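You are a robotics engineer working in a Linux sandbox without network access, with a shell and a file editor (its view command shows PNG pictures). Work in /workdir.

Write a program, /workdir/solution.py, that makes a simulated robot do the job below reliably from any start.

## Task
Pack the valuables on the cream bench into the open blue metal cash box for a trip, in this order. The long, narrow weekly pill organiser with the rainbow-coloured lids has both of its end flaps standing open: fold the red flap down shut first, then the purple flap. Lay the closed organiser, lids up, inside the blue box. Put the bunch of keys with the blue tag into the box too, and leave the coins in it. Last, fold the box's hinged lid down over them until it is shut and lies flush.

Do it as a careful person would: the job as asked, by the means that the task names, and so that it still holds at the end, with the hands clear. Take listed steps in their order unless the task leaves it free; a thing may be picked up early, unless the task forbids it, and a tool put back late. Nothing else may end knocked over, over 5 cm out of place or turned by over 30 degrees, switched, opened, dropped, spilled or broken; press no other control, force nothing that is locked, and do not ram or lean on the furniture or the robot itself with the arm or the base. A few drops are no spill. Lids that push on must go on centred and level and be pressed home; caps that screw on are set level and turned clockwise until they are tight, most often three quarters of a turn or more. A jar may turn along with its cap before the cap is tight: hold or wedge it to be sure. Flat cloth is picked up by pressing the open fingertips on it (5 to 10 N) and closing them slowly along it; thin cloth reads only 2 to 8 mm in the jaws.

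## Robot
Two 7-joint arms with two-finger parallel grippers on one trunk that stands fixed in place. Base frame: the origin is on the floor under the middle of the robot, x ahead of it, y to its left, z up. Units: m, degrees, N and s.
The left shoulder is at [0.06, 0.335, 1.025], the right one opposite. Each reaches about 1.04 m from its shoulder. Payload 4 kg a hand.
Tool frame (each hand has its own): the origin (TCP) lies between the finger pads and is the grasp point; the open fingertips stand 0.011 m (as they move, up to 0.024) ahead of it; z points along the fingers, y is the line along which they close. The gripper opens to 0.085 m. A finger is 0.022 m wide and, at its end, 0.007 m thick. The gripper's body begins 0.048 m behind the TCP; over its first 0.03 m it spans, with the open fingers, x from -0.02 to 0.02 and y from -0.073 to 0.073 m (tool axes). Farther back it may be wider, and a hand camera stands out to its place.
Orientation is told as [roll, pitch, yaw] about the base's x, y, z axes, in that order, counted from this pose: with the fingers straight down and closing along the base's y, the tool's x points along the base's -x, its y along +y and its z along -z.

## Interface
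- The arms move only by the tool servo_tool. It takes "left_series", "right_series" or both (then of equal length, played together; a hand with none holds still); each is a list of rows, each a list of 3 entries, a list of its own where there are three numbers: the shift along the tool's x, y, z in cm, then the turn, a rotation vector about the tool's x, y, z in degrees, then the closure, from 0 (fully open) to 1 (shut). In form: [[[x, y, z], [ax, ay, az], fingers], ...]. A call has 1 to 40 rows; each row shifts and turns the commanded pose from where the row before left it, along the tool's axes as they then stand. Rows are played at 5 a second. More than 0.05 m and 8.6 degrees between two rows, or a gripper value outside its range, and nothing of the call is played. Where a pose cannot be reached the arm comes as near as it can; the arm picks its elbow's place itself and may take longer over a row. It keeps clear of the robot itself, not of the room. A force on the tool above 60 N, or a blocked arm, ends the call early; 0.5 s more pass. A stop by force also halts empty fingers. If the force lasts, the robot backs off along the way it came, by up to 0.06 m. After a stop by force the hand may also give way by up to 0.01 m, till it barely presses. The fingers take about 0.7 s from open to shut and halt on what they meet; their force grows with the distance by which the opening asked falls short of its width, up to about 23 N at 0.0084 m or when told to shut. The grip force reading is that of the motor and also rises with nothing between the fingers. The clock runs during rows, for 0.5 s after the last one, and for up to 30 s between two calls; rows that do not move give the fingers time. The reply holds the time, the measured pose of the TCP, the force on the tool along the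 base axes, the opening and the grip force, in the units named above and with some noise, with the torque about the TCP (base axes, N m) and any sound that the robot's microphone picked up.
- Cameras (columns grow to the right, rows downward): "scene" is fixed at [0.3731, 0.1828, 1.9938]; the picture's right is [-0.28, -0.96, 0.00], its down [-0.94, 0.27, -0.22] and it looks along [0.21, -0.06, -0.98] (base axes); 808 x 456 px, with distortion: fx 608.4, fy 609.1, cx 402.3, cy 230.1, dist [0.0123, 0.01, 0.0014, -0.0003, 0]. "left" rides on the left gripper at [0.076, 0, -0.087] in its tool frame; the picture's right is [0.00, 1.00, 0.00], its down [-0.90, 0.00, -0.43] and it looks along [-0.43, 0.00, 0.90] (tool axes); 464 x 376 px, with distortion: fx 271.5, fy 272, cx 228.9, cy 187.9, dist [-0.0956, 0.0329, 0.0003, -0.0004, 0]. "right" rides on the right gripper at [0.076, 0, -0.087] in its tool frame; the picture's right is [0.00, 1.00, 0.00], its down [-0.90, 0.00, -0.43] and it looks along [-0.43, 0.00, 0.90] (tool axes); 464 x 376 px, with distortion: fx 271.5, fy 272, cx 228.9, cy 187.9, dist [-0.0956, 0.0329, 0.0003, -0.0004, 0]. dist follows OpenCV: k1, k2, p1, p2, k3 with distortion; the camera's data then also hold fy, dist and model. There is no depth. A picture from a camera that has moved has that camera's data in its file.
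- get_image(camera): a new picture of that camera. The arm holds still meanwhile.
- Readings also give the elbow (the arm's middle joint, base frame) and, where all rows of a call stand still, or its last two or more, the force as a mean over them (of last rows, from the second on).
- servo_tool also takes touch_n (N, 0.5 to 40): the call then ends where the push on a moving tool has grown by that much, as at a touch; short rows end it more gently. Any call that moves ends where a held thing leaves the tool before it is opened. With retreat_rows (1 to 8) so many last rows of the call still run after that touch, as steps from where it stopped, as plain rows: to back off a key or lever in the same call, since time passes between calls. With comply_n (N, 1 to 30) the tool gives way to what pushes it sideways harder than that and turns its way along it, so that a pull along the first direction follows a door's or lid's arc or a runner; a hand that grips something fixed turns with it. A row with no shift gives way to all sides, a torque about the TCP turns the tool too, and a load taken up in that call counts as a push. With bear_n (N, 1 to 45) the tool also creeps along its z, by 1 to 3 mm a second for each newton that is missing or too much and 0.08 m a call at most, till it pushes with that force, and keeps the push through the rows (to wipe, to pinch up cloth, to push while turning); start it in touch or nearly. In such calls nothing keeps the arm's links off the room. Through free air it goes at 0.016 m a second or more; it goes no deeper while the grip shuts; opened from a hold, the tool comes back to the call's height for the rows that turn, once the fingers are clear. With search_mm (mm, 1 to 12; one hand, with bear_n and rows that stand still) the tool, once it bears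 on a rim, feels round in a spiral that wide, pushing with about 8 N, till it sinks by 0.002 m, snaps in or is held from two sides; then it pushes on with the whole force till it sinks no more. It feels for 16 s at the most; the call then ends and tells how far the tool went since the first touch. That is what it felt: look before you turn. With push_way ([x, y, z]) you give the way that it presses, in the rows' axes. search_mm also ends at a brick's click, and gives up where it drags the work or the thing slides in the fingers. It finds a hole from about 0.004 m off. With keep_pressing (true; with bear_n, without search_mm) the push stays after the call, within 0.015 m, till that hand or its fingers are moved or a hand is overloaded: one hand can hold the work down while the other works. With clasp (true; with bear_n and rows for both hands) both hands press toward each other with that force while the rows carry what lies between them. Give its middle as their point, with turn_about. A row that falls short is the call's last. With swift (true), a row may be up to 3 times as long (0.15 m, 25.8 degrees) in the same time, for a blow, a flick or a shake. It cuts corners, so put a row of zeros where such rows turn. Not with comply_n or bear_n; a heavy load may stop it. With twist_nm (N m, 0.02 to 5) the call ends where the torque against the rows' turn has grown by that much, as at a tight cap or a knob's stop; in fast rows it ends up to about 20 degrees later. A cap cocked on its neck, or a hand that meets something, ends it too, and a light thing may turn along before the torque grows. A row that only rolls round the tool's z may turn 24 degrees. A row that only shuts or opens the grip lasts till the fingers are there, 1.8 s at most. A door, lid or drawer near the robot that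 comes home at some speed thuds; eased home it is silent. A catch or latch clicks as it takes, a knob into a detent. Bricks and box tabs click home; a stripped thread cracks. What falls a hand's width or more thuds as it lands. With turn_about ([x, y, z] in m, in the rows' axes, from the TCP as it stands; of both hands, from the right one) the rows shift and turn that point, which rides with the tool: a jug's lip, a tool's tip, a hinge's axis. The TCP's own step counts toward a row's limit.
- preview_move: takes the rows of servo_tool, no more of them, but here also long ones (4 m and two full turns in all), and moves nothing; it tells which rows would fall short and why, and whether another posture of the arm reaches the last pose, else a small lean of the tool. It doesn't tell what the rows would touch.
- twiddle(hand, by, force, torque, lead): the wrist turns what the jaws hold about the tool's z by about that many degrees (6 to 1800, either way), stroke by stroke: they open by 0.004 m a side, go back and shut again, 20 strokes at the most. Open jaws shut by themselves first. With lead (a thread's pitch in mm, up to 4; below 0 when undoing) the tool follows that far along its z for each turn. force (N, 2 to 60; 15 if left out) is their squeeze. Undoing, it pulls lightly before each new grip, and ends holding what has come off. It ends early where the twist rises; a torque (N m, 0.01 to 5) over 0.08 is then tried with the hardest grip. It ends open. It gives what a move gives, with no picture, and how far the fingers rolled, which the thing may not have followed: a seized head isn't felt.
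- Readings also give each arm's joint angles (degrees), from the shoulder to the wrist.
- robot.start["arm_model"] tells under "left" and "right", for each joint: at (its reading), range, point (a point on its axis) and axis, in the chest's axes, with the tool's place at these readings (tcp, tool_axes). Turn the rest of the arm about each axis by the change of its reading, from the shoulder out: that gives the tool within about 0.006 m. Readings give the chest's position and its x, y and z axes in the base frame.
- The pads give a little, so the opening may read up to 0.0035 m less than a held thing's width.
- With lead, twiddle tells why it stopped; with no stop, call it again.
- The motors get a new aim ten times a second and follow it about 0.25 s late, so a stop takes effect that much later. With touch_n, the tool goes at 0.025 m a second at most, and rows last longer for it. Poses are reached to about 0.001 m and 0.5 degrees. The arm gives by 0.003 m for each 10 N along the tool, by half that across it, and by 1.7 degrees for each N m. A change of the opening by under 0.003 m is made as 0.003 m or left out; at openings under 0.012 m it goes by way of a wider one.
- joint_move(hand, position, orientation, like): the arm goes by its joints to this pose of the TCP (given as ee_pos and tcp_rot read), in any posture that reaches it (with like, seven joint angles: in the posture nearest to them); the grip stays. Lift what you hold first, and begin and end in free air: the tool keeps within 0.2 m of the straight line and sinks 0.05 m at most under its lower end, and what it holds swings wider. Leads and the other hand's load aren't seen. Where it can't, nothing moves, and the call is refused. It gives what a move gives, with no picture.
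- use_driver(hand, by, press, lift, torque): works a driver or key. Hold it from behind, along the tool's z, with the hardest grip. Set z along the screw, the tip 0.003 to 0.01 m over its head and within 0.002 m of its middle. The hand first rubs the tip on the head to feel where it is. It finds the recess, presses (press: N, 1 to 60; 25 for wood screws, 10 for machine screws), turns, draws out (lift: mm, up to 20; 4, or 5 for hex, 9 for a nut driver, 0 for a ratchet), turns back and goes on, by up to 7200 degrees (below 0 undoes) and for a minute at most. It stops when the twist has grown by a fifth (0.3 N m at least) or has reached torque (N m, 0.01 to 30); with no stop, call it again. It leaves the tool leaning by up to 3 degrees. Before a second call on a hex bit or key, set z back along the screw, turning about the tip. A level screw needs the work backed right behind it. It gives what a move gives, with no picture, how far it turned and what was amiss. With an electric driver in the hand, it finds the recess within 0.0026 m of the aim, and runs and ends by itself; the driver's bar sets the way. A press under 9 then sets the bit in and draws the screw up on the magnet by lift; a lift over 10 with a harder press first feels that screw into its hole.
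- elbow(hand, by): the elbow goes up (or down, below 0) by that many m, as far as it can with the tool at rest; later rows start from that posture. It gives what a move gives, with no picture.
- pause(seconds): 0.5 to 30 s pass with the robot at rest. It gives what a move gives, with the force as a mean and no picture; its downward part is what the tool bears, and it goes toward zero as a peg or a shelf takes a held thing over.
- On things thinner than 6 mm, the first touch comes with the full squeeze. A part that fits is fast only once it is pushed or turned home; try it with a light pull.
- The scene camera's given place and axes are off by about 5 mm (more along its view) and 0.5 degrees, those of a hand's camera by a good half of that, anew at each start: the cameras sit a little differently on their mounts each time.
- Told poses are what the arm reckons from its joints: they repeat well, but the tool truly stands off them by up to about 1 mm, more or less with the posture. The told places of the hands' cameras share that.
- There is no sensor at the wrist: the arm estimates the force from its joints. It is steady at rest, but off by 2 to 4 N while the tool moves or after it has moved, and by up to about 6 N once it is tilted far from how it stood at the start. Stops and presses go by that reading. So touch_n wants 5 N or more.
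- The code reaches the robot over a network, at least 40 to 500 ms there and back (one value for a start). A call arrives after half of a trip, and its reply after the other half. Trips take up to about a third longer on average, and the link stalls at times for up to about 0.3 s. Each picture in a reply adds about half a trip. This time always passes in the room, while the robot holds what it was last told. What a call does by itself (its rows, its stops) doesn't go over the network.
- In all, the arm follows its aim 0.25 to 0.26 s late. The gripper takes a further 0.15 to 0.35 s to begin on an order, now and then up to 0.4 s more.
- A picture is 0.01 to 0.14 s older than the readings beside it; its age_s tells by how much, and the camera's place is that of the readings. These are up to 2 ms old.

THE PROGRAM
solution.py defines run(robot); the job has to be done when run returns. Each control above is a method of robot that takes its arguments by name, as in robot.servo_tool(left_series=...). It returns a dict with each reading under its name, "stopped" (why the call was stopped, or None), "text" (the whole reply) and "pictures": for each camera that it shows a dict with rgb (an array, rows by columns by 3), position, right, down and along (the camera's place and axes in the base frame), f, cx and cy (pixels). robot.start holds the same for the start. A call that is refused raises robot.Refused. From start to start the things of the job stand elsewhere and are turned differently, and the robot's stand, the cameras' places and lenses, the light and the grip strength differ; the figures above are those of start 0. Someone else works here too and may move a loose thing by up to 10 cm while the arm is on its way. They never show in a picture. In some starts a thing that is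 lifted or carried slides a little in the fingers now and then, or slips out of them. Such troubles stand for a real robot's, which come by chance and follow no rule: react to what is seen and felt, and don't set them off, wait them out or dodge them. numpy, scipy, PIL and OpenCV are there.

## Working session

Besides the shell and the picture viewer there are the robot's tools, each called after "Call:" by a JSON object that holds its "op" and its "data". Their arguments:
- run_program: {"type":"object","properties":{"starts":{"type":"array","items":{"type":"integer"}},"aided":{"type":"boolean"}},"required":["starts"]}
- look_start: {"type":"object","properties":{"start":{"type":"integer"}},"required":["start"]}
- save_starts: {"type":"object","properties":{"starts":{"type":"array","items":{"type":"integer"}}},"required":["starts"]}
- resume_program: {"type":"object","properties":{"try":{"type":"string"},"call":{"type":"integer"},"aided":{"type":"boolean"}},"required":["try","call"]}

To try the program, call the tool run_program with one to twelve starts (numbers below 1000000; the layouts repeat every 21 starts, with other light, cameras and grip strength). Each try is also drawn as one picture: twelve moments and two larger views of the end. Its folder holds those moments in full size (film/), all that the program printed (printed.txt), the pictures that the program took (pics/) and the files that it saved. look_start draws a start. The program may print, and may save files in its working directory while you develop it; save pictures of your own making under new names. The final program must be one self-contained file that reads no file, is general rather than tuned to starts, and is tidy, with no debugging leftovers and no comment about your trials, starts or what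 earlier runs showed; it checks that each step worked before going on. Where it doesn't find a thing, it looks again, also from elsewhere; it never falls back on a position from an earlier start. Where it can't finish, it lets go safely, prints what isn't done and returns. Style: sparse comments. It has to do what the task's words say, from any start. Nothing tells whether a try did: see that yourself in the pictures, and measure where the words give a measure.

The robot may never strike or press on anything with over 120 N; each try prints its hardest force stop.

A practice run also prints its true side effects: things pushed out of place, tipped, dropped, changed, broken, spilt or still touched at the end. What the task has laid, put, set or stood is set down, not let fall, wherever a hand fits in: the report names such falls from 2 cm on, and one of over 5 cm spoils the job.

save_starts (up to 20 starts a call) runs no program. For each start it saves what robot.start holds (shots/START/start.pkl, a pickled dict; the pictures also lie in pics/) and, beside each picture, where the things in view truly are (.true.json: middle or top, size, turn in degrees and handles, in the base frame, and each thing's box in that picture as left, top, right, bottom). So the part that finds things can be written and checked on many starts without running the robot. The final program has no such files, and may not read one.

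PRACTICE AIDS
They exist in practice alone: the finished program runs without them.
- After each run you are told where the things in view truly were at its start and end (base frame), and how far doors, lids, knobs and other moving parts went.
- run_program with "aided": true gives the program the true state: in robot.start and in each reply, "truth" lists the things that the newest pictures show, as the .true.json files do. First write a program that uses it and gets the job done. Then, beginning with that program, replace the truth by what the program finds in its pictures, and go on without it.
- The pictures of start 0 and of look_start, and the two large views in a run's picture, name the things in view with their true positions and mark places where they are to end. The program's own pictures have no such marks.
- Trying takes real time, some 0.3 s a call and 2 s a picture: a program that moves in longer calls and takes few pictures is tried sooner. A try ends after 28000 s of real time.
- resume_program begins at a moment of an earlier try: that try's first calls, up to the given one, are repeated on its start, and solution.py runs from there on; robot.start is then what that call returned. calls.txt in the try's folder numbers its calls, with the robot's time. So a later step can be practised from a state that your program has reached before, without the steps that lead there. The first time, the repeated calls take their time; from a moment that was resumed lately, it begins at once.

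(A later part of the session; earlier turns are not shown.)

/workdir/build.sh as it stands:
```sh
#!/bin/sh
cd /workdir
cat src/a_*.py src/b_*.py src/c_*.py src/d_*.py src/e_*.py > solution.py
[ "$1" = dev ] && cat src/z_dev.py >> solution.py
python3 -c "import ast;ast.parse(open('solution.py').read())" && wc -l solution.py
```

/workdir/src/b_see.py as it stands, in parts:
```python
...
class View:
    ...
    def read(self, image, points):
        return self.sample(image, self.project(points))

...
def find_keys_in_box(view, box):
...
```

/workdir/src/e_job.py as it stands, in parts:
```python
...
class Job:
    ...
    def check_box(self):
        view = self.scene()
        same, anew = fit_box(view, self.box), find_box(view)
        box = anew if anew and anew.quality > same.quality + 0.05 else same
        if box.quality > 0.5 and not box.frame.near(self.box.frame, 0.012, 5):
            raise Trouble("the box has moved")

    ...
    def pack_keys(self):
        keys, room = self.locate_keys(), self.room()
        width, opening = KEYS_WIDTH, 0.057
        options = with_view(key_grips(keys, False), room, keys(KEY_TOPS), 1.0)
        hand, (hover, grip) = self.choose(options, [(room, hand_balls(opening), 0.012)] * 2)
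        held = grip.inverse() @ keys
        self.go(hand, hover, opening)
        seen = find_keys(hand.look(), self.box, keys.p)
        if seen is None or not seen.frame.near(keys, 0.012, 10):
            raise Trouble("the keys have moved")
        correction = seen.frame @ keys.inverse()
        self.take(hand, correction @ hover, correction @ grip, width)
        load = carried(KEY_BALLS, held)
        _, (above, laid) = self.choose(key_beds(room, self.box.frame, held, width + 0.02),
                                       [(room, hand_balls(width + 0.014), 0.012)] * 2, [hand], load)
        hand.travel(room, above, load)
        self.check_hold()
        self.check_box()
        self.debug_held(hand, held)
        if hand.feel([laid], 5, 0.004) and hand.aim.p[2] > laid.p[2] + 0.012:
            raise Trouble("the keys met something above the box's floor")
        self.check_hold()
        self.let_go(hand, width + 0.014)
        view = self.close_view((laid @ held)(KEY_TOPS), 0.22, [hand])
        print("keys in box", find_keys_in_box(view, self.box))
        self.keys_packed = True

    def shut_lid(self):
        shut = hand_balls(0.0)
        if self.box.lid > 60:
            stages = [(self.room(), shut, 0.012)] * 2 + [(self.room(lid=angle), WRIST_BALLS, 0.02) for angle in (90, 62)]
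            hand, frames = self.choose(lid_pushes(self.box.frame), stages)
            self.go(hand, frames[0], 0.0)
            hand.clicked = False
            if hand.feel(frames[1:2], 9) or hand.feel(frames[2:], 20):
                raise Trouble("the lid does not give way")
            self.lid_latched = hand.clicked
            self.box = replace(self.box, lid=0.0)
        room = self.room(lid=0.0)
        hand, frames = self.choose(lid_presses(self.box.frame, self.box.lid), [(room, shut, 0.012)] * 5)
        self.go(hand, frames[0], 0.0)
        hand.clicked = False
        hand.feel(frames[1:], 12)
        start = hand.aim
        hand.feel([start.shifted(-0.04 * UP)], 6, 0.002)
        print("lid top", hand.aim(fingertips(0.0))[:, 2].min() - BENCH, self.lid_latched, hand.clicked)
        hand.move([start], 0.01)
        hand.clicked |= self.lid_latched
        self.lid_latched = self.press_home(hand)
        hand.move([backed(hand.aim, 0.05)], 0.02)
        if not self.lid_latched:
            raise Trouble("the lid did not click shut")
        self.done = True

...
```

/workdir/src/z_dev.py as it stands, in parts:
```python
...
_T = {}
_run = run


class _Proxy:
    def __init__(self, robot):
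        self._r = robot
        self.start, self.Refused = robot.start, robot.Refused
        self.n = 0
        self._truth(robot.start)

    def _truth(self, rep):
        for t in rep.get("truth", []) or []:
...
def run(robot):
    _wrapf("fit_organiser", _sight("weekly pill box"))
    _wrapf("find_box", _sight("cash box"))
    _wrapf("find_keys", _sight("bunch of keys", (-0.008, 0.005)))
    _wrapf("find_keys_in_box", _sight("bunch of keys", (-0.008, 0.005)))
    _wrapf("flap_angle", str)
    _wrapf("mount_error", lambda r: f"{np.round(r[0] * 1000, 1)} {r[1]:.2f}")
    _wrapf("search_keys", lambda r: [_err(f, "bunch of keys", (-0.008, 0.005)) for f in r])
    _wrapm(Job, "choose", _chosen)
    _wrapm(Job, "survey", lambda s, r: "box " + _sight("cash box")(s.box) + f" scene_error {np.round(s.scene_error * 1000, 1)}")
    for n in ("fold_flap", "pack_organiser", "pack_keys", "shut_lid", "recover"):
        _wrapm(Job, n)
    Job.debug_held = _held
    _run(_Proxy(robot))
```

```bash
cd /workdir && sed 's/ K\[.*//' runs/012_start5/printed.txt | cut -c1-190 | head -112
```

```text
== recover
  [1] t4 l n15 tn- [0.33, 0.45, 1.1] F [-0.6, -0.6, 0.3] w 0.0851 j [-115, 8, -98, 97, 8, 84, 86]  
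  [2] joint_move [-49.5, -1.9, -24.2, 98.2, -0.7, 83.4, 95.4] None
  [3] t12 r n15 tn- [0.33, -0.45, 1.1] F [1.7, 0.8, -0.4] w 0.0851 j [5, -3, 28, 100, 1, 83, 92]  
  [4] get_image scene  O[0.613, 0.238, 0.821] -53.0 t0
    find_box: q0.99 lid 105.0 [0.619, -0.123, 0.81] yaw -91.3 tilt 0.0 ERR [-1.5, -9.7] -0.3 (1.4s)
    fit_organiser: q0.99 lid 0.0 [0.612, 0.224, 0.81] yaw -53.4 tilt 0.0 ERR [-1.0, -14.1] -0.4 (0.2s)
    choose: right [0.609, -0.17, 1.144] yaw -90 lean [-0.0, -15.0] d0.695 bend 102-102 wind 248/248 (0.2s)
  [6] t20 r n15 tn- [0.608, -0.17, 1.144] F [0.9, -0.3, -0.2] w 0.0851 j [14, 37, 15, 39, -25, 104, 82]  
  [7] get_image right  O[0.613, 0.238, 0.821] -53.0 t0
    mount_error: [-4.  -0.7 -3.1] 0.69 (0.6s)
    fit_organiser: q0.99 lid 0.0 [0.612, 0.224, 0.81] yaw -53.4 tilt 0.0 ERR [-1.0, -14.1] -0.4 (0.2s)
  [8] t27 r n15 tn- [0.329, -0.45, 1.1] F [1.3, 0.2, 1.0] w 0.0851 j [5, -4, 28, 100, 2, 84, 92]  
    choose: left [0.642, 0.257, 1.004] yaw 60 lean [11.0, 11.0] d0.697 bend 102-102 wind 73/73 (0.3s)
  [10] t31 l n14 tn- [0.642, 0.256, 1.004] F [0.3, 1.9, 0.4] w 0.0851 j [-7, 54, -32, 36, 12, 103, 107]  
  [11] get_image left  O[0.613, 0.238, 0.821] -53.0 t0
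    mount_error: [ 1.7 -0.5  2.6] 0.53 (0.4s)
    fit_organiser: q1.00 lid 0.0 [0.614, 0.238, 0.81] yaw -53.5 tilt 0.0 ERR [1.1, 0.3] -0.5 (0.1s)
    flap_angle: 110.0 (0.0s)
    flap_angle: 110.0 (0.0s)
    survey: box q1.00 lid 106.0 [0.62, -0.111, 0.81] yaw -91.5 tilt 0.0 ERR [0.1, 1.8] -0.5 scene_error [ -2.3 -11.3   0. ] (8.8s)
== fold_flap 0
    choose: left [0.561, 0.304, 0.867] yaw 157 lean [-0.0, -0.0] d0.604 bend 59-76 wind 173/184 (0.4s)
  [13] t38 l n15 tn- [0.616, 0.344, 0.954] F [0.7, 0.6, 0.3] w 0.0 j [-6, 38, -7, 70, 5, 73, 22]  
  [14] get_image left  O[0.613, 0.238, 0.821] -53.0 t0
    fit_organiser: q0.80 lid 0.0 [0.614, 0.239, 0.81] yaw -53.5 tilt 0.0 ERR [1.0, 0.8] -0.5 (0.2s)
  [15] t42 l n13 tn9 [0.615, 0.344, 0.892] F [1.1, 0.4, 0.0] w 0.0 j [-5, 41, -7, 76, 5, 64, 21]  
  [16] t46 l n18 tn9 [0.56, 0.303, 0.866] F [-0.2, 1.8, 1.4] w 0.0 j [-2, 37, -7, 90, 6, 54, 16]  
  [17] t48 l n20 tn12 [0.561, 0.304, 0.859] F [-0.8, 1.5, 1.6] w 0.0 j [-2, 37, -7, 91, 6, 52, 16] stopped in row 9 (left hand): TOUCH click
  [18] t49 l n1 tn- [0.561, 0.305, 0.867] F [0.8, 0.1, -0.6] w 0.0 j [-2, 37, -7, 90, 6, 53, 16]  
  [19] t51 l n3 tn- [0.56, 0.305, 0.926] F [-0.4, 1.6, -1.2] w 0.0 j [-2, 32, -8, 86, 5, 62, 17]  
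== fold_flap 6
    choose: left [0.661, 0.169, 0.867] yaw 97 lean [-0.0, -0.0] d0.709 bend 73-93 wind 115/127 (0.6s)
  [21] t54 l n9 tn- [0.715, 0.209, 0.953] F [-0.5, -0.1, 0.2] w 0.0 j [6, 58, -19, 31, 16, 92, 68]  
  [22] get_image left  O[0.613, 0.237, 0.821] -53.0 t0
    fit_organiser: q1.00 lid 0.0 [0.614, 0.238, 0.81] yaw -53.0 tilt 0.0 ERR [1.0, 1.4] 0.0 (0.2s)
  [23] t58 l n13 tn9 [0.715, 0.21, 0.893] F [0.9, 0.0, 0.5] w 0.0 j [5, 59, -18, 40, 16, 82, 66]  
  [24] t62 l n18 tn9 [0.661, 0.17, 0.866] F [-0.4, 1.0, 1.3] w 0.0 j [7, 53, -19, 59, 16, 70, 59]  
  [25] t65 l n20 tn12 [0.662, 0.169, 0.861] F [0.3, 0.8, 2.3] w 0.0 j [7, 53, -19, 60, 16, 69, 59] stopped in row 9 (left hand): TOUCH 
  [26] t66 l n1 tn- [0.661, 0.169, 0.866] F [-0.7, 0.4, -0.1] w 0.0 j [7, 53, -19, 59, 16, 70, 59]  
  [27] t68 l n20 tn20 [0.662, 0.169, 0.861] F [-2.1, 0.7, 2.0] w 0.0 j [7, 53, -19, 60, 16, 69, 59] stopped in row 11 (left hand): TOUCH 
  [28] t69 l n1 tn- [0.661, 0.169, 0.865] F [0.3, 0.2, 0.3] w 0.0 j [7, 53, -19, 59, 16, 70, 59]  
  [29] t73 l n20 tn30 [0.662, 0.169, 0.859] F [0.0, 0.9, 2.1] w 0.0 j [7, 53, -19, 60, 16, 69, 59] stopped in row 15 (left hand): TOUCH click
  [30] t74 l n1 tn- [0.66, 0.17, 0.866] F [1.4, 1.1, -0.6] w 0.0 j [7, 53, -19, 60, 16, 70, 59]  
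  [31] t75 l n3 tn- [0.66, 0.169, 0.925] F [-0.6, -0.2, -0.5] w 0.0 j [7, 50, -19, 54, 15, 78, 60]  
== pack_organiser
    choose: left [0.6, -0.109, 0.846] yaw 88 lean [0.0, 10.0] d0.696 bend 47-80 wind 151/134 (0.3s)
  [33] t79 l n6 tn- [0.599, 0.249, 0.918] F [0.9, -0.1, 1.1] w 0.0694 j [-7, 35, -18, 85, 4, 54, 44]  
  [34] get_image left  O[0.612, 0.237, 0.821] -54.0 t0
    fit_organiser: q1.00 lid 0.0 [0.613, 0.237, 0.81] yaw -53.9 tilt 0.0 ERR [1.1, 0.1] 0.1 (0.2s)
  [35] t83 l n17 tn8 [0.607, 0.236, 0.839] F [-0.1, 1.5, 0.7] w 0.0694 j [-4, 42, -16, 88, 5, 44, 43]  
  [36] t85 l n1 tn- [0.607, 0.237, 0.839] F [0.4, 1.8, 1.0] w 0.048 j [-4, 42, -16, 88, 5, 44, 43]  
  [37] t86 l n3 tn- [0.607, 0.236, 0.868] F [0.8, 1.4, -1.5] w 0.048 j [-5, 40, -17, 87, 5, 48, 43]  
  [38] t91 l n18 tn- [0.598, -0.108, 0.916] F [-0.7, 1.2, -0.3] w 0.048 j [28, 58, -23, 40, 12, 77, 49]  
  [39] get_image scene  O[0.602, -0.112, 0.899] -91.0 t0
    find_box: q0.53 lid 0.0 [0.705, -0.105, 0.81] yaw 88.6 tilt 0.0 ERR [84.8, 7.8] 179.6 (1.4s)
  [40] get_image left  O[0.602, -0.111, 0.898] -91.0 t0
    fit_organiser: q0.99 lid 0.0 [0.602, -0.111, 0.887] yaw -91.3 tilt 0.4 ERR [0.2, -0.2] -0.3 (0.2s)
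    in hand [0.6 0.6 1.5] [-0.4  0.4  0.1]
    expected [0.602, -0.111, 0.886] yaw -91.5 tilt 0.2 ERR [-0.3, 0.4] -0.5
  [41] t98 l n20 tn5 [0.598, -0.108, 0.845] F [1.1, 0.7, 2.3] w 0.048 j [28, 61, -23, 47, 12, 68, 49] stopped in row 20 (left hand): TOUCH 
  [42] t99 l n1 tn- [0.598, -0.108, 0.845] F [1.2, 0.6, 2.1] w 0.057 j [28, 61, -23, 47, 12, 68, 49]  
  [43] t101 l n5 tn- [0.598, -0.108, 0.917] F [0.5, 0.5, -1.4] w 0.057 j [29, 58, -23, 40, 12, 77, 49]  
    choose: left [0.564, -0.078, 0.99] yaw 150 lean [-11.0, 11.0] d0.630 bend 67-67 wind 204/204 (0.2s)
  [45] t105 l n11 tn- [0.564, -0.078, 0.991] F [0.1, 0.6, 0.4] w 0.0851 j [34, 39, -9, 63, 4, 63, -12]  
  [46] get_image left  O[0.602, -0.111, 0.827] -91.0 t0
    mount_error: [0.3 0.5 2.6] 0.66 (0.4s)
    fit_organiser: q0.98 lid 0.0 [0.601, -0.111, 0.816] yaw -91.1 tilt 0.0 ERR [-0.6, 0.0] -0.1 (0.2s)
    flap_angle: 0 (0.0s)
    flap_angle: 0 (0.0s)
== pack_keys
  [47] t110 l n21 tn- [0.33, 0.45, 1.099] F [1.1, 0.1, -0.7] w 0.0851 j [-13, -3, 11, 99, 0, 83, 54]  
  [48] get_image scene  O[0.602, -0.111, 0.827] -91.0 t0
    search_keys: ['[0.598, -0.292, 0.81] yaw -30.0 tilt 0.0 ERR [0.1, -2.8] -1.0', '[0.723, 0.617, 0.81] yaw 75.0 tilt 0.0 ERR [125.1, 907.2] 104.0'] (3.4s)
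    choose: right [0.568, -0.331, 0.954] yaw -120 lean [-11.0, -11.0] d0.509 bend 53-53 wind 228/228 (0.1s)
  [50] t118 r n12 tn- [0.568, -0.329, 0.953] F [1.0, 0.0, 0.3] w 0.0851 j [7, 26, 22, 94, -27, 56, 86]  
  [51] get_image right  O[0.602, -0.111, 0.827] -91.0 t0
    mount_error: [-3.7 -0.3 -1.6] 0.76 (0.3s)
    find_keys: q0.81 lid 0.0 [0.597, -0.294, 0.81] yaw -26.0 tilt 0.0 ERR [-0.9, -4.8] 3.0 (2.6s)
    choose: right [0.603, -0.298, 0.836] yaw 154 lean [18.0, -9.0] d0.683 bend 85-98 wind 145/143 (0.1s)
  [53] t126 r n16 tn- [0.624, -0.308, 0.905] F [1.1, -0.3, -0.4] w 0.0573 j [10, 59, 38, 45, -36, 103, -10]  
  [54] get_image right  O[0.602, -0.111, 0.827] -91.0 t0
    find_keys: q0.81 lid 0.0 [0.597, -0.294, 0.81] yaw -24.0 tilt 0.0 ERR [-0.9, -4.8] 5.0 (2.6s)
  [55] t132 r n16 tn8 [0.602, -0.296, 0.834] F [2.0, 0.7, 1.3] w 0.0573 j [14, 60, 36, 58, -35, 91, -5]  
  [56] t134 r n1 tn- [0.602, -0.296, 0.838] F [1.5, 0.1, 4.7] w 0.0368 j [14, 60, 36, 58, -35, 91, -5]  
  [57] t135 r n3 tn- [0.602, -0.296, 0.865] F [0.8, 1.2, -0.9] w 0.0368 j [14, 58, 38, 57, -35, 94, -5]  
    choose: right [0.657, -0.062, 0.845] yaw -2 lean [-24.0, 0.0] d0.573 bend 45-53 wind 297/288 (0.6s)
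  [59] t145 r n40 tn- [0.656, -0.061, 0.944] F [-1.0, -0.2, -0.5] w 0.0368 j [32, 38, 4, 77, 13, 45, 142]  
  [60] t146 r n1 tn- [0.656, -0.06, 0.92] F [0.9, -0.8, -0.9] w 0.0368 j [33, 39, 5, 79, 12, 41, 141]  
  [61] get_image scene  O[0.602, -0.111, 0.827] -91.0 t0
    find_box: None (1.2s)
  [62] get_image right  O[0.602, -0.111, 0.827] -91.0 t0
    expected [0.665, -0.06, 0.895] yaw 178.6 tilt 4.0 ERR [1.5, -0.6] 3.6
  [63] t152 r n19 tn5 [0.656, -0.06, 0.844] F [-0.4, -0.3, 0.5] w 0.0368 j [33, 45, 6, 84, 14, 32, 138]  
  [64] t154 r n1 tn- [0.656, -0.06, 0.844] F [-0.3, -0.2, 0.1] w 0.0512 j [33, 45, 6, 84, 14, 32, 138]  
  [65] t155 r n5 tn- [0.656, -0.06, 0.916] F [0.6, -0.4, -1.1] w 0.0512 j [33, 39, 5, 79, 12, 41, 141]  
    choose: right [0.631, -0.1, 0.944] yaw -120 lean [-11.0, -11.0] d0.587 bend 57-57 wind 203/203 (0.1s)
  [67] t161 r n18 tn- [0.63, -0.097, 0.944] F [0.3, -0.7, -0.8] w 0.0851 j [32, 38, 23, 76, -26, 58, 58]  
  [68] get_image right  O[0.602, -0.112, 0.827] -88.0 t0
    mount_error: [-3.5  0.  -2.1] 0.32 (0.4s)
    find_keys_in_box: q0.66 lid 0.0 [0.66, -0.057, 0.816] yaw 170.0 tilt 0.0 ERR [-3.6, 1.2] -7.0 (2.4s)
keys in box Sighting(frame=Frame(p=array([ 0.66008739, -0.0572078 ,  0.816     ]), R=array([[-0.98480775, -0.17364818,  0.        ],
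       [ 0.17364818, -0.98480775,  0.        ],
       [ 0.        ,  0.        ,  1.        ]])), quality=0.6649891138076782, lid=0.0)
== shut_lid
    choose: right [0.656, -0.177, 1.032] yaw -122 lean [-30.0, 0.0] d0.701 bend 53-72 wind 214/187 (0.8s)
  [70] t171 r n18 tn- [0.816, -0.178, 1.081] F [0.7, -0.5, -0.2] w 0.0 j [23, 48, 30, 37, -19, 69, 53]  
  [71] t174 r n10 tn9 [0.816, -0.178, 1.03] F [0.0, -0.2, -0.3] w 0.0 j [24, 48, 29, 46, -19, 60, 54]  
  [72] t180 r n32 tn20 [0.654, -0.175, 1.031] F [0.6, 0.2, 0.5] w 0.0 j [42, 26, 34, 87, -11, 42, 51]  click
    choose: right [0.578, -0.104, 0.936] yaw -122 lean [-0.0, -0.0] d0.623 bend 75-79 wind 199/197 (0.3s)
  [74] t183 r n6 tn- [0.579, -0.104, 0.965] F [0.1, -0.6, -0.9] w 0.0 j [38, 40, 29, 67, -18, 78, 48]  
  [75] t186 r n9 tn12 [0.576, -0.103, 0.935] F [1.6, -0.5, -0.5] w 0.0 j [38, 41, 28, 71, -19, 73, 48]  
```

View /workdir/runs/012_start5/film.png

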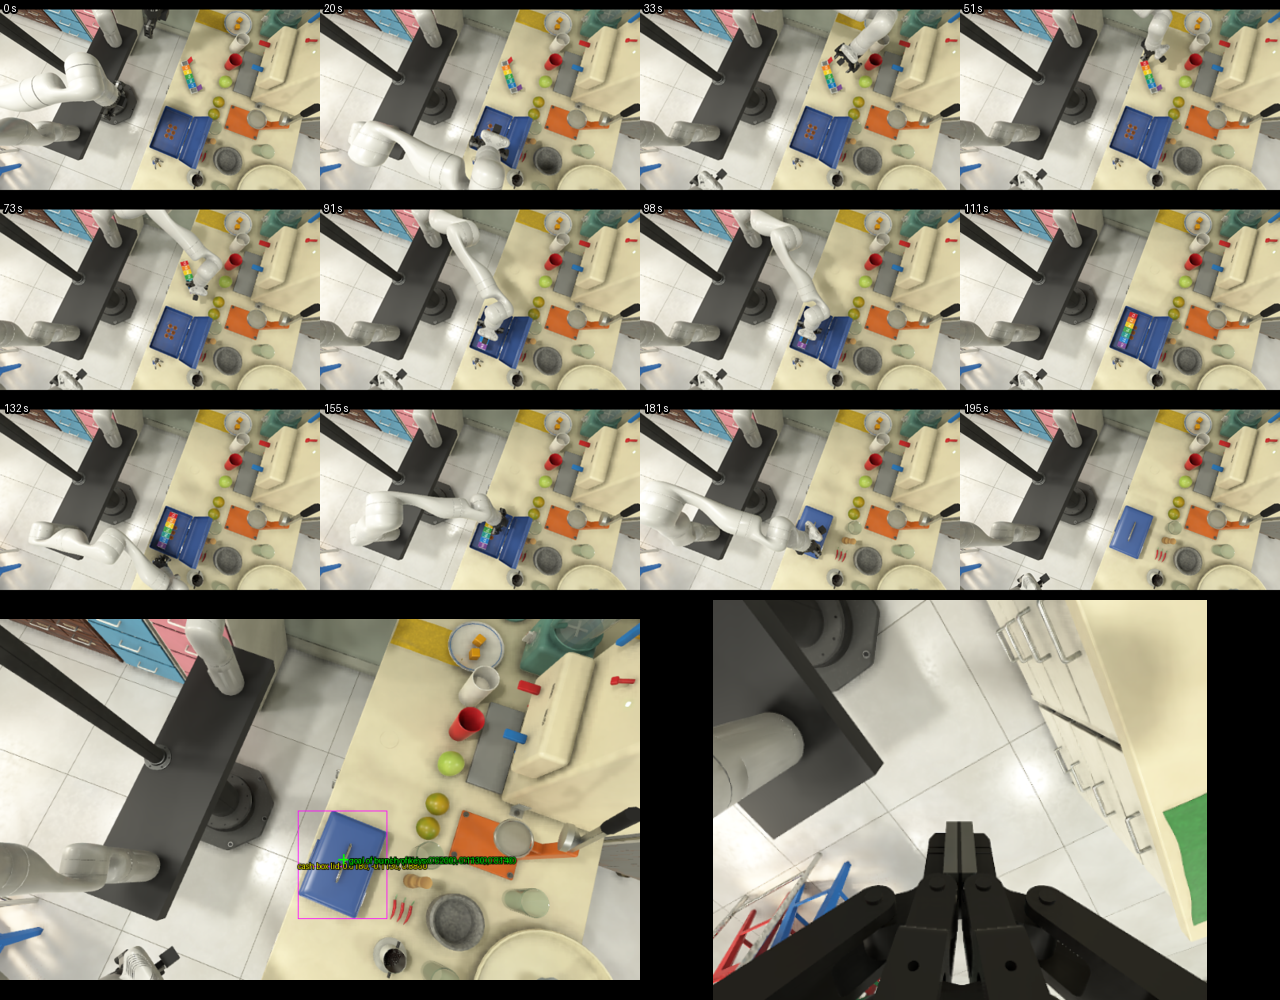

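```bash
cd /workdir && python3 - <<'E'
s=open('src/z_dev.py').read()
s=s.replace("_run = run\n",'''_run = run
_print = print
_log = []


def print(*a):
    line = " ".join(str(x) for x in a)
    _log.append(line)
    if line[:1] not in " =":
        _print(line[:200])
''')
s=s.replace("    _run(_Proxy(robot))\n",'''    try:
        _run(_Proxy(robot))
    finally:
        open("log.txt", "w").write("\\n".join(_log) + "\\n")
''')
open('src/z_dev.py','w').write(s)
s=open('src/e_job.py').read()
s=s.replace('print("keys in box", find_keys_in_box(view, self.box))','find_keys_in_box(view, self.box)').replace('print("lid top"','print("  lid top"')
s=s.replace("box = anew if anew and anew.quality > same.quality + 0.05 else same","box = anew if anew and anew.lid > 90 and anew.quality > same.quality + 0.05 else same")
open('src/e_job.py','w').write(s)
E
./build.sh dev
```

```text
1403 solution.py
```

Call:
{"op": "run_program", "data": {"starts": [0,1,2,3], "aided": true}}

```text
start 0: the program ran to its end; ended at 413 s after 171 calls; force stops 0; side effects: keys was dropped, not set down; bunch of keys was let fall 13 cm into its place; picture: runs/013_start0/film.png
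truly, at the start (base frame, m): monday lid of the pill box middle [0.666, 0.511, 0.858], turned to 110.0 degrees (shut 0.0, open 110.0); sunday lid of the pill box middle [0.794, 0.387, 0.858], turned to 110.0 degrees (shut 0.0, open 110.0); weekly pill box middle [0.711, 0.43, 0.821], turned -44.0 degrees; cash box top [0.659, -0.256, 0.814], turned -91.0 degrees; bunch of keys middle [0.651, -0.506, 0.813], turned -156.0 degrees; cash box lid middle [0.789, -0.259, 0.944], turned to 105.0 degrees (shut 0.0, open 105.0)
truly, at the end (base frame, m): monday lid of the pill box middle [0.638, -0.169, 0.84], turned to -0.0 degrees (shut 0.0, open 110.0); sunday lid of the pill box middle [0.635, -0.347, 0.84], turned to -0.0 degrees (shut 0.0, open 110.0); weekly pill box middle [0.64, -0.258, 0.827], turned -91.0 degrees; cash box top [0.659, -0.256, 0.814], turned -91.0 degrees; bunch of keys middle [0.651, -0.42, 0.813], turned 4.0 degrees; cash box lid middle [0.789, -0.259, 0.944], turned to 105.0 degrees (shut 0.0, open 105.0); saturday lid of the pill box middle [0.635, -0.318, 0.84], turned to -0.0 degrees (shut 0.0, open 110.0); friday lid of the pill box middle [0.636, -0.288, 0.84], turned to -0.0 degrees (shut 0.0, open 110.0); thursday lid of the pill box middle [0.636, -0.258, 0.84], turned to -0.0 degrees (shut 0.0, open 110.0); coin middle [0.673, -0.286, 0.815], turned 179.0 degrees; cash box middle [0.659, -0.256, 0.836], turned -91.0 degrees; wednesday lid of the pill box middle [0.637, -0.229, 0.84], turned to -0.0 degrees (shut 0.0, open 110.0); coin middle [0.674, -0.256, 0.815], turned 179.0 degrees; tuesday lid of the pill box middle [0.637, -0.199, 0.84], turned to -0.0 degrees (shut 0.0, open 110.0); coin middle [0.675, -0.226, 0.815], turned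 179.0 degrees; scale needle middle [0.887, -0.47, 0.908], turned to 0.0 degrees (shut 0.0, open 360.0)
truly, parts that move: monday lid of the pill box turns from 0 (shut) to 110 (open) degrees: 110 at the start, -0 to 110 on the way, -0 at the end; sunday lid of the pill box turns from 0 (shut) to 110 (open) degrees: 110 at the start, -0 to 110 on the way, -0 at the end; cash box lid turns from 0 (shut) to 105 (open) degrees: 105 at the start, 105 to 105 on the way, 105 at the end; tuesday lid of the pill box turns from 0 (shut) to 110 (open) degrees: -0 at the start, -0 to -0 on the way, -0 at the end; wednesday lid of the pill box turns from 0 (shut) to 110 (open) degrees: -0 at the start, -0 to -0 on the way, -0 at the end; scale needle turns from 0 (shut) to 360 (open) degrees: 0 at the start, 0 to 0 on the way, 0 at the end; dial scale pan slides from 0 (shut) to 13 (open) mm: 0 at the start, 0 to 0 on the way, 0 at the end; thursday lid of the pill box turns from 0 (shut) to 110 (open) degrees: -0 at the start, -0 to -0 on the way, -0 at the end
While shutting the red flap: the organiser has moved.
While putting the keys into the box: the right hand did not arrive (stopped in row 1 (right hand): the held thing left the tool; the commanded pose is now the measured one).
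While putting the keys into the box: the fingers did not close on it.
While putting the keys into the box: the right hand did not arrive (stopped in row 8 (right hand): the held thing left the tool; the commanded pose is now the measured one).
While putting the keys into the box: the keys are not where they were first seen.
While putting the keys into the box: the keys are not where they were first seen.
While putting the keys into the box: no hand has room for the next move.
While putting the keys into the box: no hand has room for the next move.
Not done: putting the keys into the box and what follows it.

start 1: the program ran to its end; ended at 470 s after 195 calls; force stops 0; side effects: keys is still touched; picture: runs/013_start1/film.png
truly, at the start (base frame, m): monday lid of the pill box middle [0.71, 0.348, 0.858], turned to 110.0 degrees (shut 0.0, open 110.0); sunday lid of the pill box middle [0.536, 0.308, 0.858], turned to 110.0 degrees (shut 0.0, open 110.0); weekly pill box middle [0.617, 0.354, 0.821], turned -167.0 degrees; cash box top [0.606, -0.145, 0.814], turned 99.0 degrees; bunch of keys middle [0.565, -0.437, 0.813], turned -50.0 degrees; cash box lid middle [0.478, -0.166, 0.944], turned to 105.0 degrees (shut 0.0, open 105.0); coin middle [0.586, -0.118, 0.815], turned 9.0 degrees; coin middle [0.591, -0.148, 0.815], turned 9.0 degrees; cash box middle [0.606, -0.145, 0.836], turned 99.0 degrees; coin middle [0.616, -0.113, 0.815], turned 9.0 degrees; coin middle [0.596, -0.177, 0.815], turned 9.0 degrees; coin middle [0.621, -0.143, 0.815], turned 9.0 degrees; coin middle [0.626, -0.172, 0.815], turned 9.0 degrees
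truly, at the end (base frame, m): monday lid of the pill box middle [0.61, -0.052, 0.84], turned to -0.0 degrees (shut 0.0, open 110.0); sunday lid of the pill box middle [0.637, -0.228, 0.84], turned to -0.0 degrees (shut 0.0, open 110.0); weekly pill box middle [0.627, -0.139, 0.827], turned -81.0 degrees; cash box top [0.606, -0.145, 0.814], turned 99.0 degrees; bunch of keys middle [0.627, -0.346, 0.813], turned 170.0 degrees; cash box lid middle [0.478, -0.166, 0.944], turned to 105.0 degrees (shut 0.0, open 105.0); saturday lid of the pill box middle [0.632, -0.199, 0.84], turned to -0.0 degrees (shut 0.0, open 110.0); coin middle [0.596, -0.177, 0.815], turned 9.0 degrees; friday lid of the pill box middle [0.628, -0.169, 0.84], turned to -0.0 degrees (shut 0.0, open 110.0); coffee drip filter middle [0.83, -0.3, 0.841], turned -90.0 degrees; cash box middle [0.606, -0.145, 0.836], turned 99.0 degrees; coin middle [0.591, -0.148, 0.815], turned 9.0 degrees; thursday lid of the pill box middle [0.623, -0.14, 0.84], turned to -0.0 degrees (shut 0.0, open 110.0); coin middle [0.586, -0.118, 0.815], turned 9.0 degrees; wednesday lid of the pill box middle [0.619, -0.111, 0.84], turned to -0.0 degrees (shut 0.0, open 110.0); chilli middle [0.801, -0.18, 0.815], turned -80.0 degrees
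truly, parts that move: monday lid of the pill box turns from 0 (shut) to 110 (open) degrees: 110 at the start, -0 to 110 on the way, -0 at the end; sunday lid of the pill box turns from 0 (shut) to 110 (open) degrees: 110 at the start, -0 to 110 on the way, -0 at the end; cash box lid turns from 0 (shut) to 105 (open) degrees: 105 at the start, 105 to 105 on the way, 105 at the end; saturday lid of the pill box turns from 0 (shut) to 110 (open) degrees: -0 at the start, -0 to -0 on the way, -0 at the end; friday lid of the pill box turns from 0 (shut) to 110 (open) degrees: -0 at the start, -0 to -0 on the way, -0 at the end; thursday lid of the pill box turns from 0 (shut) to 110 (open) degrees: -0 at the start, -0 to -0 on the way, -0 at the end; wednesday lid of the pill box turns from 0 (shut) to 110 (open) degrees: -0 at the start, -0 to -0 on the way, -0 at the end; tuesday lid of the pill box turns from 0 (shut) to 110 (open) degrees: -0 at the start, -0 to -0 on the way, -0 at the end
While putting the keys into the box: the fingers did not close on it.
While putting the keys into the box: the fingers did not close on it.
While putting the keys into the box: the fingers did not close on it.
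While putting the keys into the box: the fingers did not close on it.
While putting the keys into the box: the fingers did not close on it.
While putting the keys into the box: the fingers did not close on it.
While putting the keys into the box: the fingers did not close on it.
While putting the keys into the box: the fingers did not close on it.
Not done: putting the keys into the box and what follows it.

start 2: the program ran to its end; ended at 470 s after 180 calls; force stops 0; side effects: none; picture: runs/013_start2/film.png
truly, at the start (base frame, m): monday lid of the pill box middle [0.729, 0.432, 0.858], turned to 110.0 degrees (shut 0.0, open 110.0); sunday lid of the pill box middle [0.58, 0.529, 0.858], turned to 110.0 degrees (shut 0.0, open 110.0); weekly pill box middle [0.669, 0.503, 0.821], turned 147.0 degrees; cash box top [0.641, 0.023, 0.814], turned 8.0 degrees; bunch of keys middle [0.669, -0.273, 0.813], turned 155.0 degrees; cash box lid middle [0.623, 0.152, 0.944], turned to 105.0 degrees (shut 0.0, open 105.0); coin middle [0.609, 0.033, 0.815], turned -82.0 degrees; coin middle [0.613, 0.004, 0.815], turned -82.0 degrees; cash box middle [0.641, 0.023, 0.836], turned 8.0 degrees; coin middle [0.639, 0.038, 0.815], turned -82.0 degrees; coin middle [0.643, 0.008, 0.815], turned -82.0 degrees; coin middle [0.669, 0.042, 0.815], turned -82.0 degrees; coin middle [0.673, 0.012, 0.815], turned -82.0 degrees; pestle middle [0.82, 0.01, 0.89], turned -90.0 degrees
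truly, at the end (base frame, m): monday lid of the pill box middle [0.732, 0.015, 0.84], turned to -0.0 degrees (shut 0.0, open 110.0); sunday lid of the pill box middle [0.555, -0.009, 0.84], turned to -0.0 degrees (shut 0.0, open 110.0); weekly pill box middle [0.644, -0.001, 0.827], turned -172.0 degrees; cash box top [0.641, 0.023, 0.814], turned 8.0 degrees; bunch of keys middle [0.76, -0.214, 0.813], turned 129.0 degrees; cash box lid middle [0.623, 0.152, 0.944], turned to 105.0 degrees (shut 0.0, open 105.0); coffee drip filter middle [0.83, -0.2, 0.841], turned -90.0 degrees; chilli middle [0.801, -0.08, 0.815], turned -80.0 degrees; chilli middle [0.823, -0.08, 0.815], turned -85.0 degrees; chilli middle [0.845, -0.08, 0.815], turned -90.0 degrees; glass middle [0.95, -0.2, 0.863], turned -90.0 degrees; dial scale middle [0.9, -0.37, 0.885], turned -90.0 degrees; pestle middle [0.82, 0.01, 0.89], turned -90.0 degrees; dial scale pan middle [0.895, -0.37, 0.989], slid to 0.0 (shut 0.0, open 0.013); tuesday lid of the pill box middle [0.702, 0.011, 0.84], turned to -0.0 degrees (shut 0.0, open 110.0); wednesday lid of the pill box middle [0.673, 0.007, 0.84], turned to -0.0 degrees (shut 0.0, open 110.0)
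truly, parts that move: monday lid of the pill box turns from 0 (shut) to 110 (open) degrees: 110 at the start, -0 to 110 on the way, -0 at the end; sunday lid of the pill box turns from 0 (shut) to 110 (open) degrees: 110 at the start, -0 to 110 on the way, -0 at the end; cash box lid turns from 0 (shut) to 105 (open) degrees: 105 at the start, 105 to 105 on the way, 105 at the end; saturday lid of the pill box turns from 0 (shut) to 110 (open) degrees: -0 at the start, -0 to -0 on the way, -0 at the end; friday lid of the pill box turns from 0 (shut) to 110 (open) degrees: -0 at the start, -0 to -0 on the way, -0 at the end; thursday lid of the pill box turns from 0 (shut) to 110 (open) degrees: -0 at the start, -0 to -0 on the way, -0 at the end; wednesday lid of the pill box turns from 0 (shut) to 110 (open) degrees: -0 at the start, -0 to -0 on the way, -0 at the end; tuesday lid of the pill box turns from 0 (shut) to 110 (open) degrees: -0 at the start, -0 to -0 on the way, -0 at the end
While putting the keys into the box: the fingers did not close on it.
While putting the keys into the box: the fingers did not close on it.
While putting the keys into the box: the fingers did not close on it.
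While putting the keys into the box: the fingers did not close on it.
While putting the keys into the box: the keys have moved.
While putting the keys into the box: the keys have moved.
While putting the keys into the box: the keys have moved.
While putting the keys into the box: the keys have moved.
Not done: putting the keys into the box and what follows it.

start 3: the program ran to its end; ended at 540 s after 171 calls; force stops 0; side effects: pill mon is still touched; picture: runs/013_start3/film.png
truly, at the start (base frame, m): monday lid of the pill box middle [0.81, 0.467, 0.858], turned to 110.0 degrees (shut 0.0, open 110.0); sunday lid of the pill box middle [0.67, 0.357, 0.858], turned to 110.0 degrees (shut 0.0, open 110.0); weekly pill box middle [0.723, 0.433, 0.821], turned -142.0 degrees; cash box top [0.717, -0.05, 0.814], turned -89.0 degrees; bunch of keys middle [0.714, -0.382, 0.813], turned -84.0 degrees; cash box lid middle [0.847, -0.047, 0.944], turned to 105.0 degrees (shut 0.0, open 105.0)
truly, at the end (base frame, m): monday lid of the pill box middle [0.797, 0.503, 0.833], turned to -0.0 degrees (shut 0.0, open 110.0); sunday lid of the pill box middle [0.684, 0.362, 0.858], turned to 110.0 degrees (shut 0.0, open 110.0); weekly pill box middle [0.733, 0.441, 0.821], turned -139.0 degrees; cash box top [0.717, -0.05, 0.814], turned -89.0 degrees; bunch of keys middle [0.714, -0.382, 0.813], turned -84.0 degrees; cash box lid middle [0.847, -0.047, 0.944], turned to 105.0 degrees (shut 0.0, open 105.0); tuesday lid of the pill box middle [0.775, 0.483, 0.834], turned to -0.0 degrees (shut 0.0, open 110.0); wednesday lid of the pill box middle [0.753, 0.463, 0.834], turned to -0.0 degrees (shut 0.0, open 110.0); thursday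 lid of the pill box middle [0.73, 0.444, 0.834], turned to -0.0 degrees (shut 0.0, open 110.0); milk jug middle [0.875, 0.58, 0.865], turned -90.0 degrees; plastic cup middle [0.876, 0.45, 0.858], turned -90.0 degrees; friday lid of the pill box middle [0.708, 0.424, 0.834], turned to -0.0 degrees (shut 0.0, open 110.0); saturday lid of the pill box middle [0.686, 0.404, 0.834], turned to -0.0 degrees (shut 0.0, open 110.0); guava middle [0.875, 0.33, 0.845], turned -90.0 degrees; plate middle [0.84, 0.741, 0.823], turned -91.0 degrees; yellow wiping cloth middle [0.696, 0.73, 0.811], its own corners [[0.574, 0.791, 0.811], [0.576, 0.79, 0.813], [0.816, 0.782, 0.812], [0.815, 0.787, 0.811]], 53% lying open
truly, parts that move: monday lid of the pill box turns from 0 (shut) to 110 (open) degrees: 110 at the start, -0 to 110 on the way, -0 at the end; sunday lid of the pill box turns from 0 (shut) to 110 (open) degrees: 110 at the start, 110 to 110 on the way, 110 at the end; cash box lid turns from 0 (shut) to 105 (open) degrees: 105 at the start, 105 to 105 on the way, 105 at the end; saturday lid of the pill box turns from 0 (shut) to 110 (open) degrees: -0 at the start, -0 to -0 on the way, -0 at the end; thursday lid of the pill box turns from 0 (shut) to 110 (open) degrees: -0 at the start, -0 to -0 on the way, -0 at the end; wednesday lid of the pill box turns from 0 (shut) to 110 (open) degrees: -0 at the start, -0 to -0 on the way, -0 at the end; friday lid of the pill box turns from 0 (shut) to 110 (open) degrees: -0 at the start, -0 to -0 on the way, -0 at the end; tuesday lid of the pill box turns from 0 (shut) to 110 (open) degrees: -0 at the start, -0 to -0 on the way, -0 at the end
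While shutting the red flap: there was nothing under the fingers to press.
While shutting the red flap: there was nothing under the fingers to press.
While shutting the red flap: there was nothing under the fingers to press.
While shutting the red flap: there was nothing under the fingers to press.
While shutting the red flap: there was nothing under the fingers to press.
While shutting the red flap: there was nothing under the fingers to press.
While shutting the red flap: there was nothing under the fingers to press.
While shutting the red flap: there was nothing under the fingers to press.
Not done: shutting the red flap and what follows it.
```

```bash
cd /workdir; ls runs/013*
```

```text
runs/013_start0:
calls.txt
film
film.png
log.txt
pics
printed.txt
solution.py

runs/013_start1:
calls.txt
film
film.png
log.txt
pics
printed.txt
solution.py

runs/013_start2:
calls.txt
film
film.png
log.txt
pics
printed.txt
solution.py

runs/013_start3:
calls.txt
film
film.png
log.txt
pics
printed.txt
solution.py
```

```bash
cd /workdir && cat > lg.sh <<'E'
#!/bin/sh
# lg.sh DIR FROM_PATTERN NLINES
sed -n "/$2/,\$p" runs/$1/log.txt | sed -E 's/ B\[[^ ]* [^ ]* [^ ]* [^ ]* t[0-9None]*//; s/ j \[[^]]*\]//; s/ \([0-9.]*s\)$//; s/stopped in row ([0-9]+) \([a-z]* hand\):/row\1/; s/ lid 0.0//; s/ tilt 0.0//' | grep -v "mount_error\|joint_move" | cut -c1-${4:-170} | head -${3:-60}
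E
chmod +x lg.sh; ./lg.sh 013_start1 "== pack_keys" 150 | grep -v "find_box\|fit_organ\|flap_angle\|survey\|tn- .*w 0.085\|get_image left\|get_image scene\|choose: left" | sed 's/O\[[^K]*//' | head -48
```

```text
== pack_keys
  [44] t110 l n22 tn- [0.331, 0.451, 1.101] F [1.1, -0.1, -0.7] w 0.0849  
    search_keys: ['[0.56, -0.43, 0.81] yaw -45.0 ERR [-3.7, -2.3] 5.0']
    choose: right [0.53, -0.469, 0.954] yaw -120 lean [-11.0, -11.0] d0.509 bend 56-56 wind 248/248
  [49] get_image right  K[0.565, -0.437, 0.813] -50.0 t0 cas105.0
    find_keys: q0.86 [0.561, -0.431, 0.81] yaw -50.0 ERR [-2.7, -3.3] 0.0
    choose: right [0.561, -0.431, 0.834] yaw -50 lean [-0.0, -0.0] d0.545 bend 55-65 wind 299/296
  [51] t132 r n12 tn- [0.561, -0.43, 0.909] F [1.7, 0.0, 1.4] w 0.0573  
  [52] get_image right  K[0.565, -0.437, 0.813] -50.0 t0 cas105.0
    find_keys: q0.78 [0.56, -0.43, 0.81] yaw -48.0 ERR [-3.7, -2.3] 2.0
  [53] t139 r n16 tn8 [0.56, -0.429, 0.834] F [2.7, 1.7, 0.3] w 0.0573  
  [54] t141 r n1 tn- [0.56, -0.43, 0.84] F [0.8, 0.4, 9.6] w 0.0  
While putting the keys into the box: the fingers did not close on it.
== recover
  [55] t143 r n1 tn- [0.561, -0.43, 0.84] F [2.3, 1.3, 0.7] w 0.0573  
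  [56] t145 r n5 tn- [0.56, -0.429, 0.906] F [2.0, 1.4, -0.9] w 0.0573  
  [57] t148 r n11 tn- [0.329, -0.45, 1.094] F [0.9, -0.8, -0.3] w 0.0573  
    choose: right [0.614, -0.19, 1.144] yaw -90 lean [-0.0, -15.0] d0.697 bend 102-102 wind 250/250
  [61] get_image right  K[0.572, -0.43, 0.813] -72.0 t0 cas105.0
    choose: right [0.62, -0.187, 1.004] yaw -120 lean [-0.0, -15.0] d0.629 bend 77-77 wind 220/220
  [64] get_image right  K[0.572, -0.43, 0.813] -72.0 t0 cas105.0
== pack_keys
    search_keys: ['[0.573, -0.42, 0.81] yaw -75.0 ERR [-1.8, 0.8] -3.0']
    choose: right [0.541, -0.46, 0.954] yaw -120 lean [-11.0, -11.0] d0.515 bend 56-56 wind 246/246
  [69] get_image right  K[0.572, -0.43, 0.813] -72.0 t0 cas105.0
    find_keys: q0.86 [0.57, -0.422, 0.81] yaw -70.0 ERR [-4.8, -1.2] 2.0
    choose: right [0.57, -0.422, 0.834] yaw -70 lean [-0.0, -0.0] d0.552 bend 56-66 wind 278/275
  [71] t178 r n10 tn- [0.57, -0.421, 0.91] F [0.7, 0.9, -0.5] w 0.0573  
  [72] get_image right  K[0.572, -0.43, 0.813] -72.0 t0 cas105.0
    find_keys: q0.77 [0.571, -0.42, 0.81] yaw -70.0 ERR [-3.8, 0.8] 2.0
  [73] t185 r n16 tn8 [0.571, -0.418, 0.834] F [-0.6, -0.5, 0.6] w 0.0573  
  [74] t187 r n1 tn- [0.572, -0.42, 0.84] F [-1.7, -0.4, 8.5] w 0.0  
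While putting the keys into the box: the fingers did not close on it.
== recover
  [75] t190 r n1 tn- [0.572, -0.42, 0.839] F [-0.9, -0.2, 0.8] w 0.0577  
  [76] t191 r n5 tn- [0.571, -0.419, 0.907] F [-0.5, -0.2, -1.4] w 0.0577  
  [77] t194 r n12 tn- [0.329, -0.451, 1.094] F [0.7, -0.2, -1.3] w 0.0577  
    choose: right [0.614, -0.19, 1.144] yaw -90 lean [-0.0, -15.0] d0.697 bend 102-102 wind 250/250
  [81] get_image right  K[0.583, -0.424, 0.813] -95.0 t0 cas105.0
    choose: right [0.62, -0.187, 1.004] yaw -120 lean [-0.0, -15.0] d0.629 bend 77-77 wind 220/220
  [84] get_image right  K[0.583, -0.424, 0.813] -95.0 t0 cas105.0
== pack_keys
    search_keys: ['[0.583, -0.415, 0.81] yaw -90.0 ERR [-6.2, 1.5] 5.0']
    choose: right [0.55, -0.455, 0.954] yaw -120 lean [-11.0, -11.0] d0.521 bend 57-57 wind 246/246
  [89] get_image right  K[0.583, -0.424, 0.813] -95.0 t0 cas105.0
    find_keys: q0.85 [0.584, -0.417, 0.81] yaw -92.0 ERR [-5.2, -0.5] 3.0
    choose: right [0.584, -0.417, 0.834] yaw -92 lean [-0.0, -0.0] d0.564 bend 57-67 wind 256/253
  [91] t225 r n7 tn- [0.584, -0.416, 0.91] F [2.6, 0.1, -0.2] w 0.0573  
```

```bash
cd /workdir && ./lg.sh 013_start0 "== pack_keys" 150 | grep -v "find_box\|fit_organ\|flap_angle\|survey\|tn- .*w 0.085\|get_image left\|choose: left" | sed 's/O\[[^K]*//' | head -64
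```

```text
== pack_keys
  [58] get_image scene  K[0.651, -0.506, 0.813] -156.0 t0 cas105.0
    search_keys: ['[0.645, -0.49, 0.81] yaw -150.0 ERR [-15.3, 17.3] 6.0']
    choose: right [0.606, -0.524, 0.954] yaw -150 lean [-11.0, -11.0] d0.593 bend 65-65 wind 223/223
  [61] get_image right  K[0.651, -0.506, 0.813] -156.0 t0 cas105.0
    find_keys: q0.78 [0.656, -0.504, 0.81] yaw -154.0 ERR [-4.3, 3.3] 2.0
    choose: right [0.656, -0.504, 0.834] yaw -154 lean [-0.0, -0.0] d0.649 bend 68-78 wind 208/206
  [63] t155 r n4 tn- [0.656, -0.503, 0.908] F [0.9, 1.6, 2.0] w 0.0572  
  [64] get_image right  K[0.651, -0.506, 0.813] -156.0 t0 cas105.0
    find_keys: q0.81 [0.658, -0.505, 0.81] yaw -156.0 ERR [-2.3, 2.3] -0.0
  [65] t162 r n16 tn8 [0.658, -0.504, 0.832] F [1.0, 2.8, 0.7] w 0.0572  
  [66] t164 r n1 tn- [0.658, -0.504, 0.835] F [0.2, 0.6, 2.1] w 0.0369  
  [67] t165 r n3 tn- [0.658, -0.504, 0.863] F [1.1, 1.9, 0.7] w 0.0369  
    choose: right [0.695, -0.208, 0.841] yaw -16 lean [-0.0, -0.0] d0.678 bend 73-83 wind 321/319
  [69] t167 r n24 tn- [0.658, -0.504, 0.863] F [1.2, 1.6, 1.4] w 0.0252 row1 the held thing left the tool 
While putting the keys into the box: the right hand did not arrive (row1 the held thing left the tool; the commanded pose is now the measured one).
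== recover
  [70] t168 r n2 tn- [0.658, -0.505, 0.863] F [1.1, 1.3, 0.9] w 0.0  
  [71] t171 r n9 tn5 [0.657, -0.506, 0.841] F [0.9, 0.9, 2.2] w 0.0 row8 TOUCH 
  [72] t172 r n1 tn- [0.658, -0.505, 0.84] F [0.5, 1.7, 0.8] w 0.0577  
  [73] t174 r n5 tn- [0.658, -0.505, 0.912] F [1.2, 1.0, 2.8] w 0.0577  
  [74] t178 r n14 tn- [0.331, -0.448, 1.1] F [1.1, 0.9, -1.7] w 0.0577  
  [75] get_image scene  K[0.663, -0.488, 0.813] 171.0 t0 cas105.0
    choose: right [0.619, -0.295, 1.144] yaw -150 lean [-11.0, -11.0] d0.654 bend 88-88 wind 198/198
  [78] get_image right  K[0.663, -0.488, 0.813] 171.0 t0 cas105.0
    choose: right [0.592, -0.284, 1.004] yaw -150 lean [-11.0, -11.0] d0.551 bend 61-61 wind 193/193
  [81] get_image right  K[0.663, -0.488, 0.813] 171.0 t0 cas105.0
== pack_keys
  [83] get_image scene  K[0.663, -0.488, 0.813] 171.0 t0 cas105.0
    search_keys: ['[0.658, -0.48, 0.81] yaw 165.0 ERR [-12.6, 14.2] -6.0']
    choose: right [0.618, -0.511, 0.954] yaw -150 lean [-11.0, -11.0] d0.598 bend 65-65 wind 222/222
  [86] get_image right  K[0.663, -0.488, 0.813] 171.0 t0 cas105.0
    find_keys: q0.78 [0.67, -0.49, 0.81] yaw 170.0 ERR [-0.6, 4.2] -1.0
    choose: right [0.67, -0.49, 0.834] yaw 170 lean [-0.0, -0.0] d0.658 bend 69-79 wind 171/169
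  [88] t212 r n8 tn- [0.671, -0.489, 0.908] F [-0.3, 0.0, 1.8] w 0.0572  
  [89] get_image right  K[0.663, -0.488, 0.813] 171.0 t0 cas105.0
    find_keys: q0.73 [0.671, -0.49, 0.81] yaw 172.0 ERR [0.4, 4.2] 1.0
  [90] t219 r n16 tn8 [0.671, -0.489, 0.833] F [1.7, -0.4, 1.8] w 0.0572  
  [91] t221 r n1 tn- [0.674, -0.486, 0.841] F [0.2, 0.2, 0.4] w 0.0 row1 the held thing left the tool 
While putting the keys into the box: the fingers did not close on it.
== recover
  [92] t223 r n1 tn- [0.674, -0.486, 0.84] F [1.2, 0.7, 0.1] w 0.0567  
  [93] t225 r n5 tn- [0.673, -0.487, 0.912] F [0.3, 0.2, 0.2] w 0.0567  
  [94] t228 r n15 tn- [0.327, -0.452, 1.096] F [1.6, -0.3, 1.1] w 0.0567  
  [95] get_image scene  K[0.671, -0.486, 0.813] 156.0 t0 cas105.0
    choose: right [0.6, -0.255, 1.144] yaw 180 lean [-15.0, 0.0] d0.627 bend 84-84 wind 155/155
  [97] t235 r n13 tn- [0.597, -0.256, 1.144] F [2.0, 1.2, -1.4] w 0.0848  
  [98] get_image right  K[0.671, -0.486, 0.813] 156.0 t0 cas105.0
    choose: right [0.578, -0.25, 1.004] yaw 180 lean [-15.0, 0.0] d0.526 bend 60-60 wind 144/144
  [100] t239 r n6 tn- [0.576, -0.249, 1.004] F [1.3, 1.3, 0.8] w 0.0848  
  [101] get_image right  K[0.671, -0.486, 0.813] 156.0 t0 cas105.0
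== pack_keys
  [102] t244 r n13 tn- [0.327, -0.451, 1.097] F [-0.6, -0.3, 0.4] w 0.0848  
  [104] get_image scene  K[0.671, -0.486, 0.813] 156.0 t0 cas105.0
    search_keys: ['[0.663, -0.478, 0.81] yaw 150.0 ERR [-13.8, 16.3] -6.0']
    choose: right [0.611, -0.476, 0.954] yaw 180 lean [-15.0, 0.0] d0.542 bend 54-54 wind 175/175
  [106] t254 r n12 tn- [0.611, -0.477, 0.954] F [1.2, -0.4, 0.8] w 0.0848  
  [107] get_image right  K[0.671, -0.486, 0.813] 156.0 t0 cas105.0
    find_keys: q0.82 [0.677, -0.488, 0.81] yaw 158.0 ERR [0.2, 6.3] 2.0
    choose: right [0.677, -0.488, 0.834] yaw 158 lean [-0.0, -0.0] d0.664 bend 70-80 wind 159/157
  [109] t260 r n6 tn- [0.676, -0.488, 0.909] F [0.4, 0.2, 0.0] w 0.0567  
  [110] get_image right  K[0.671, -0.486, 0.813] 156.0 t0 cas105.0
    find_keys: q0.75 [0.678, -0.488, 0.81] yaw 158.0 ERR [1.2, 6.3] 2.0
  [111] t267 r n16 tn8 [0.677, -0.488, 0.834] F [0.1, 1.4, 2.5] w 0.0567  
```

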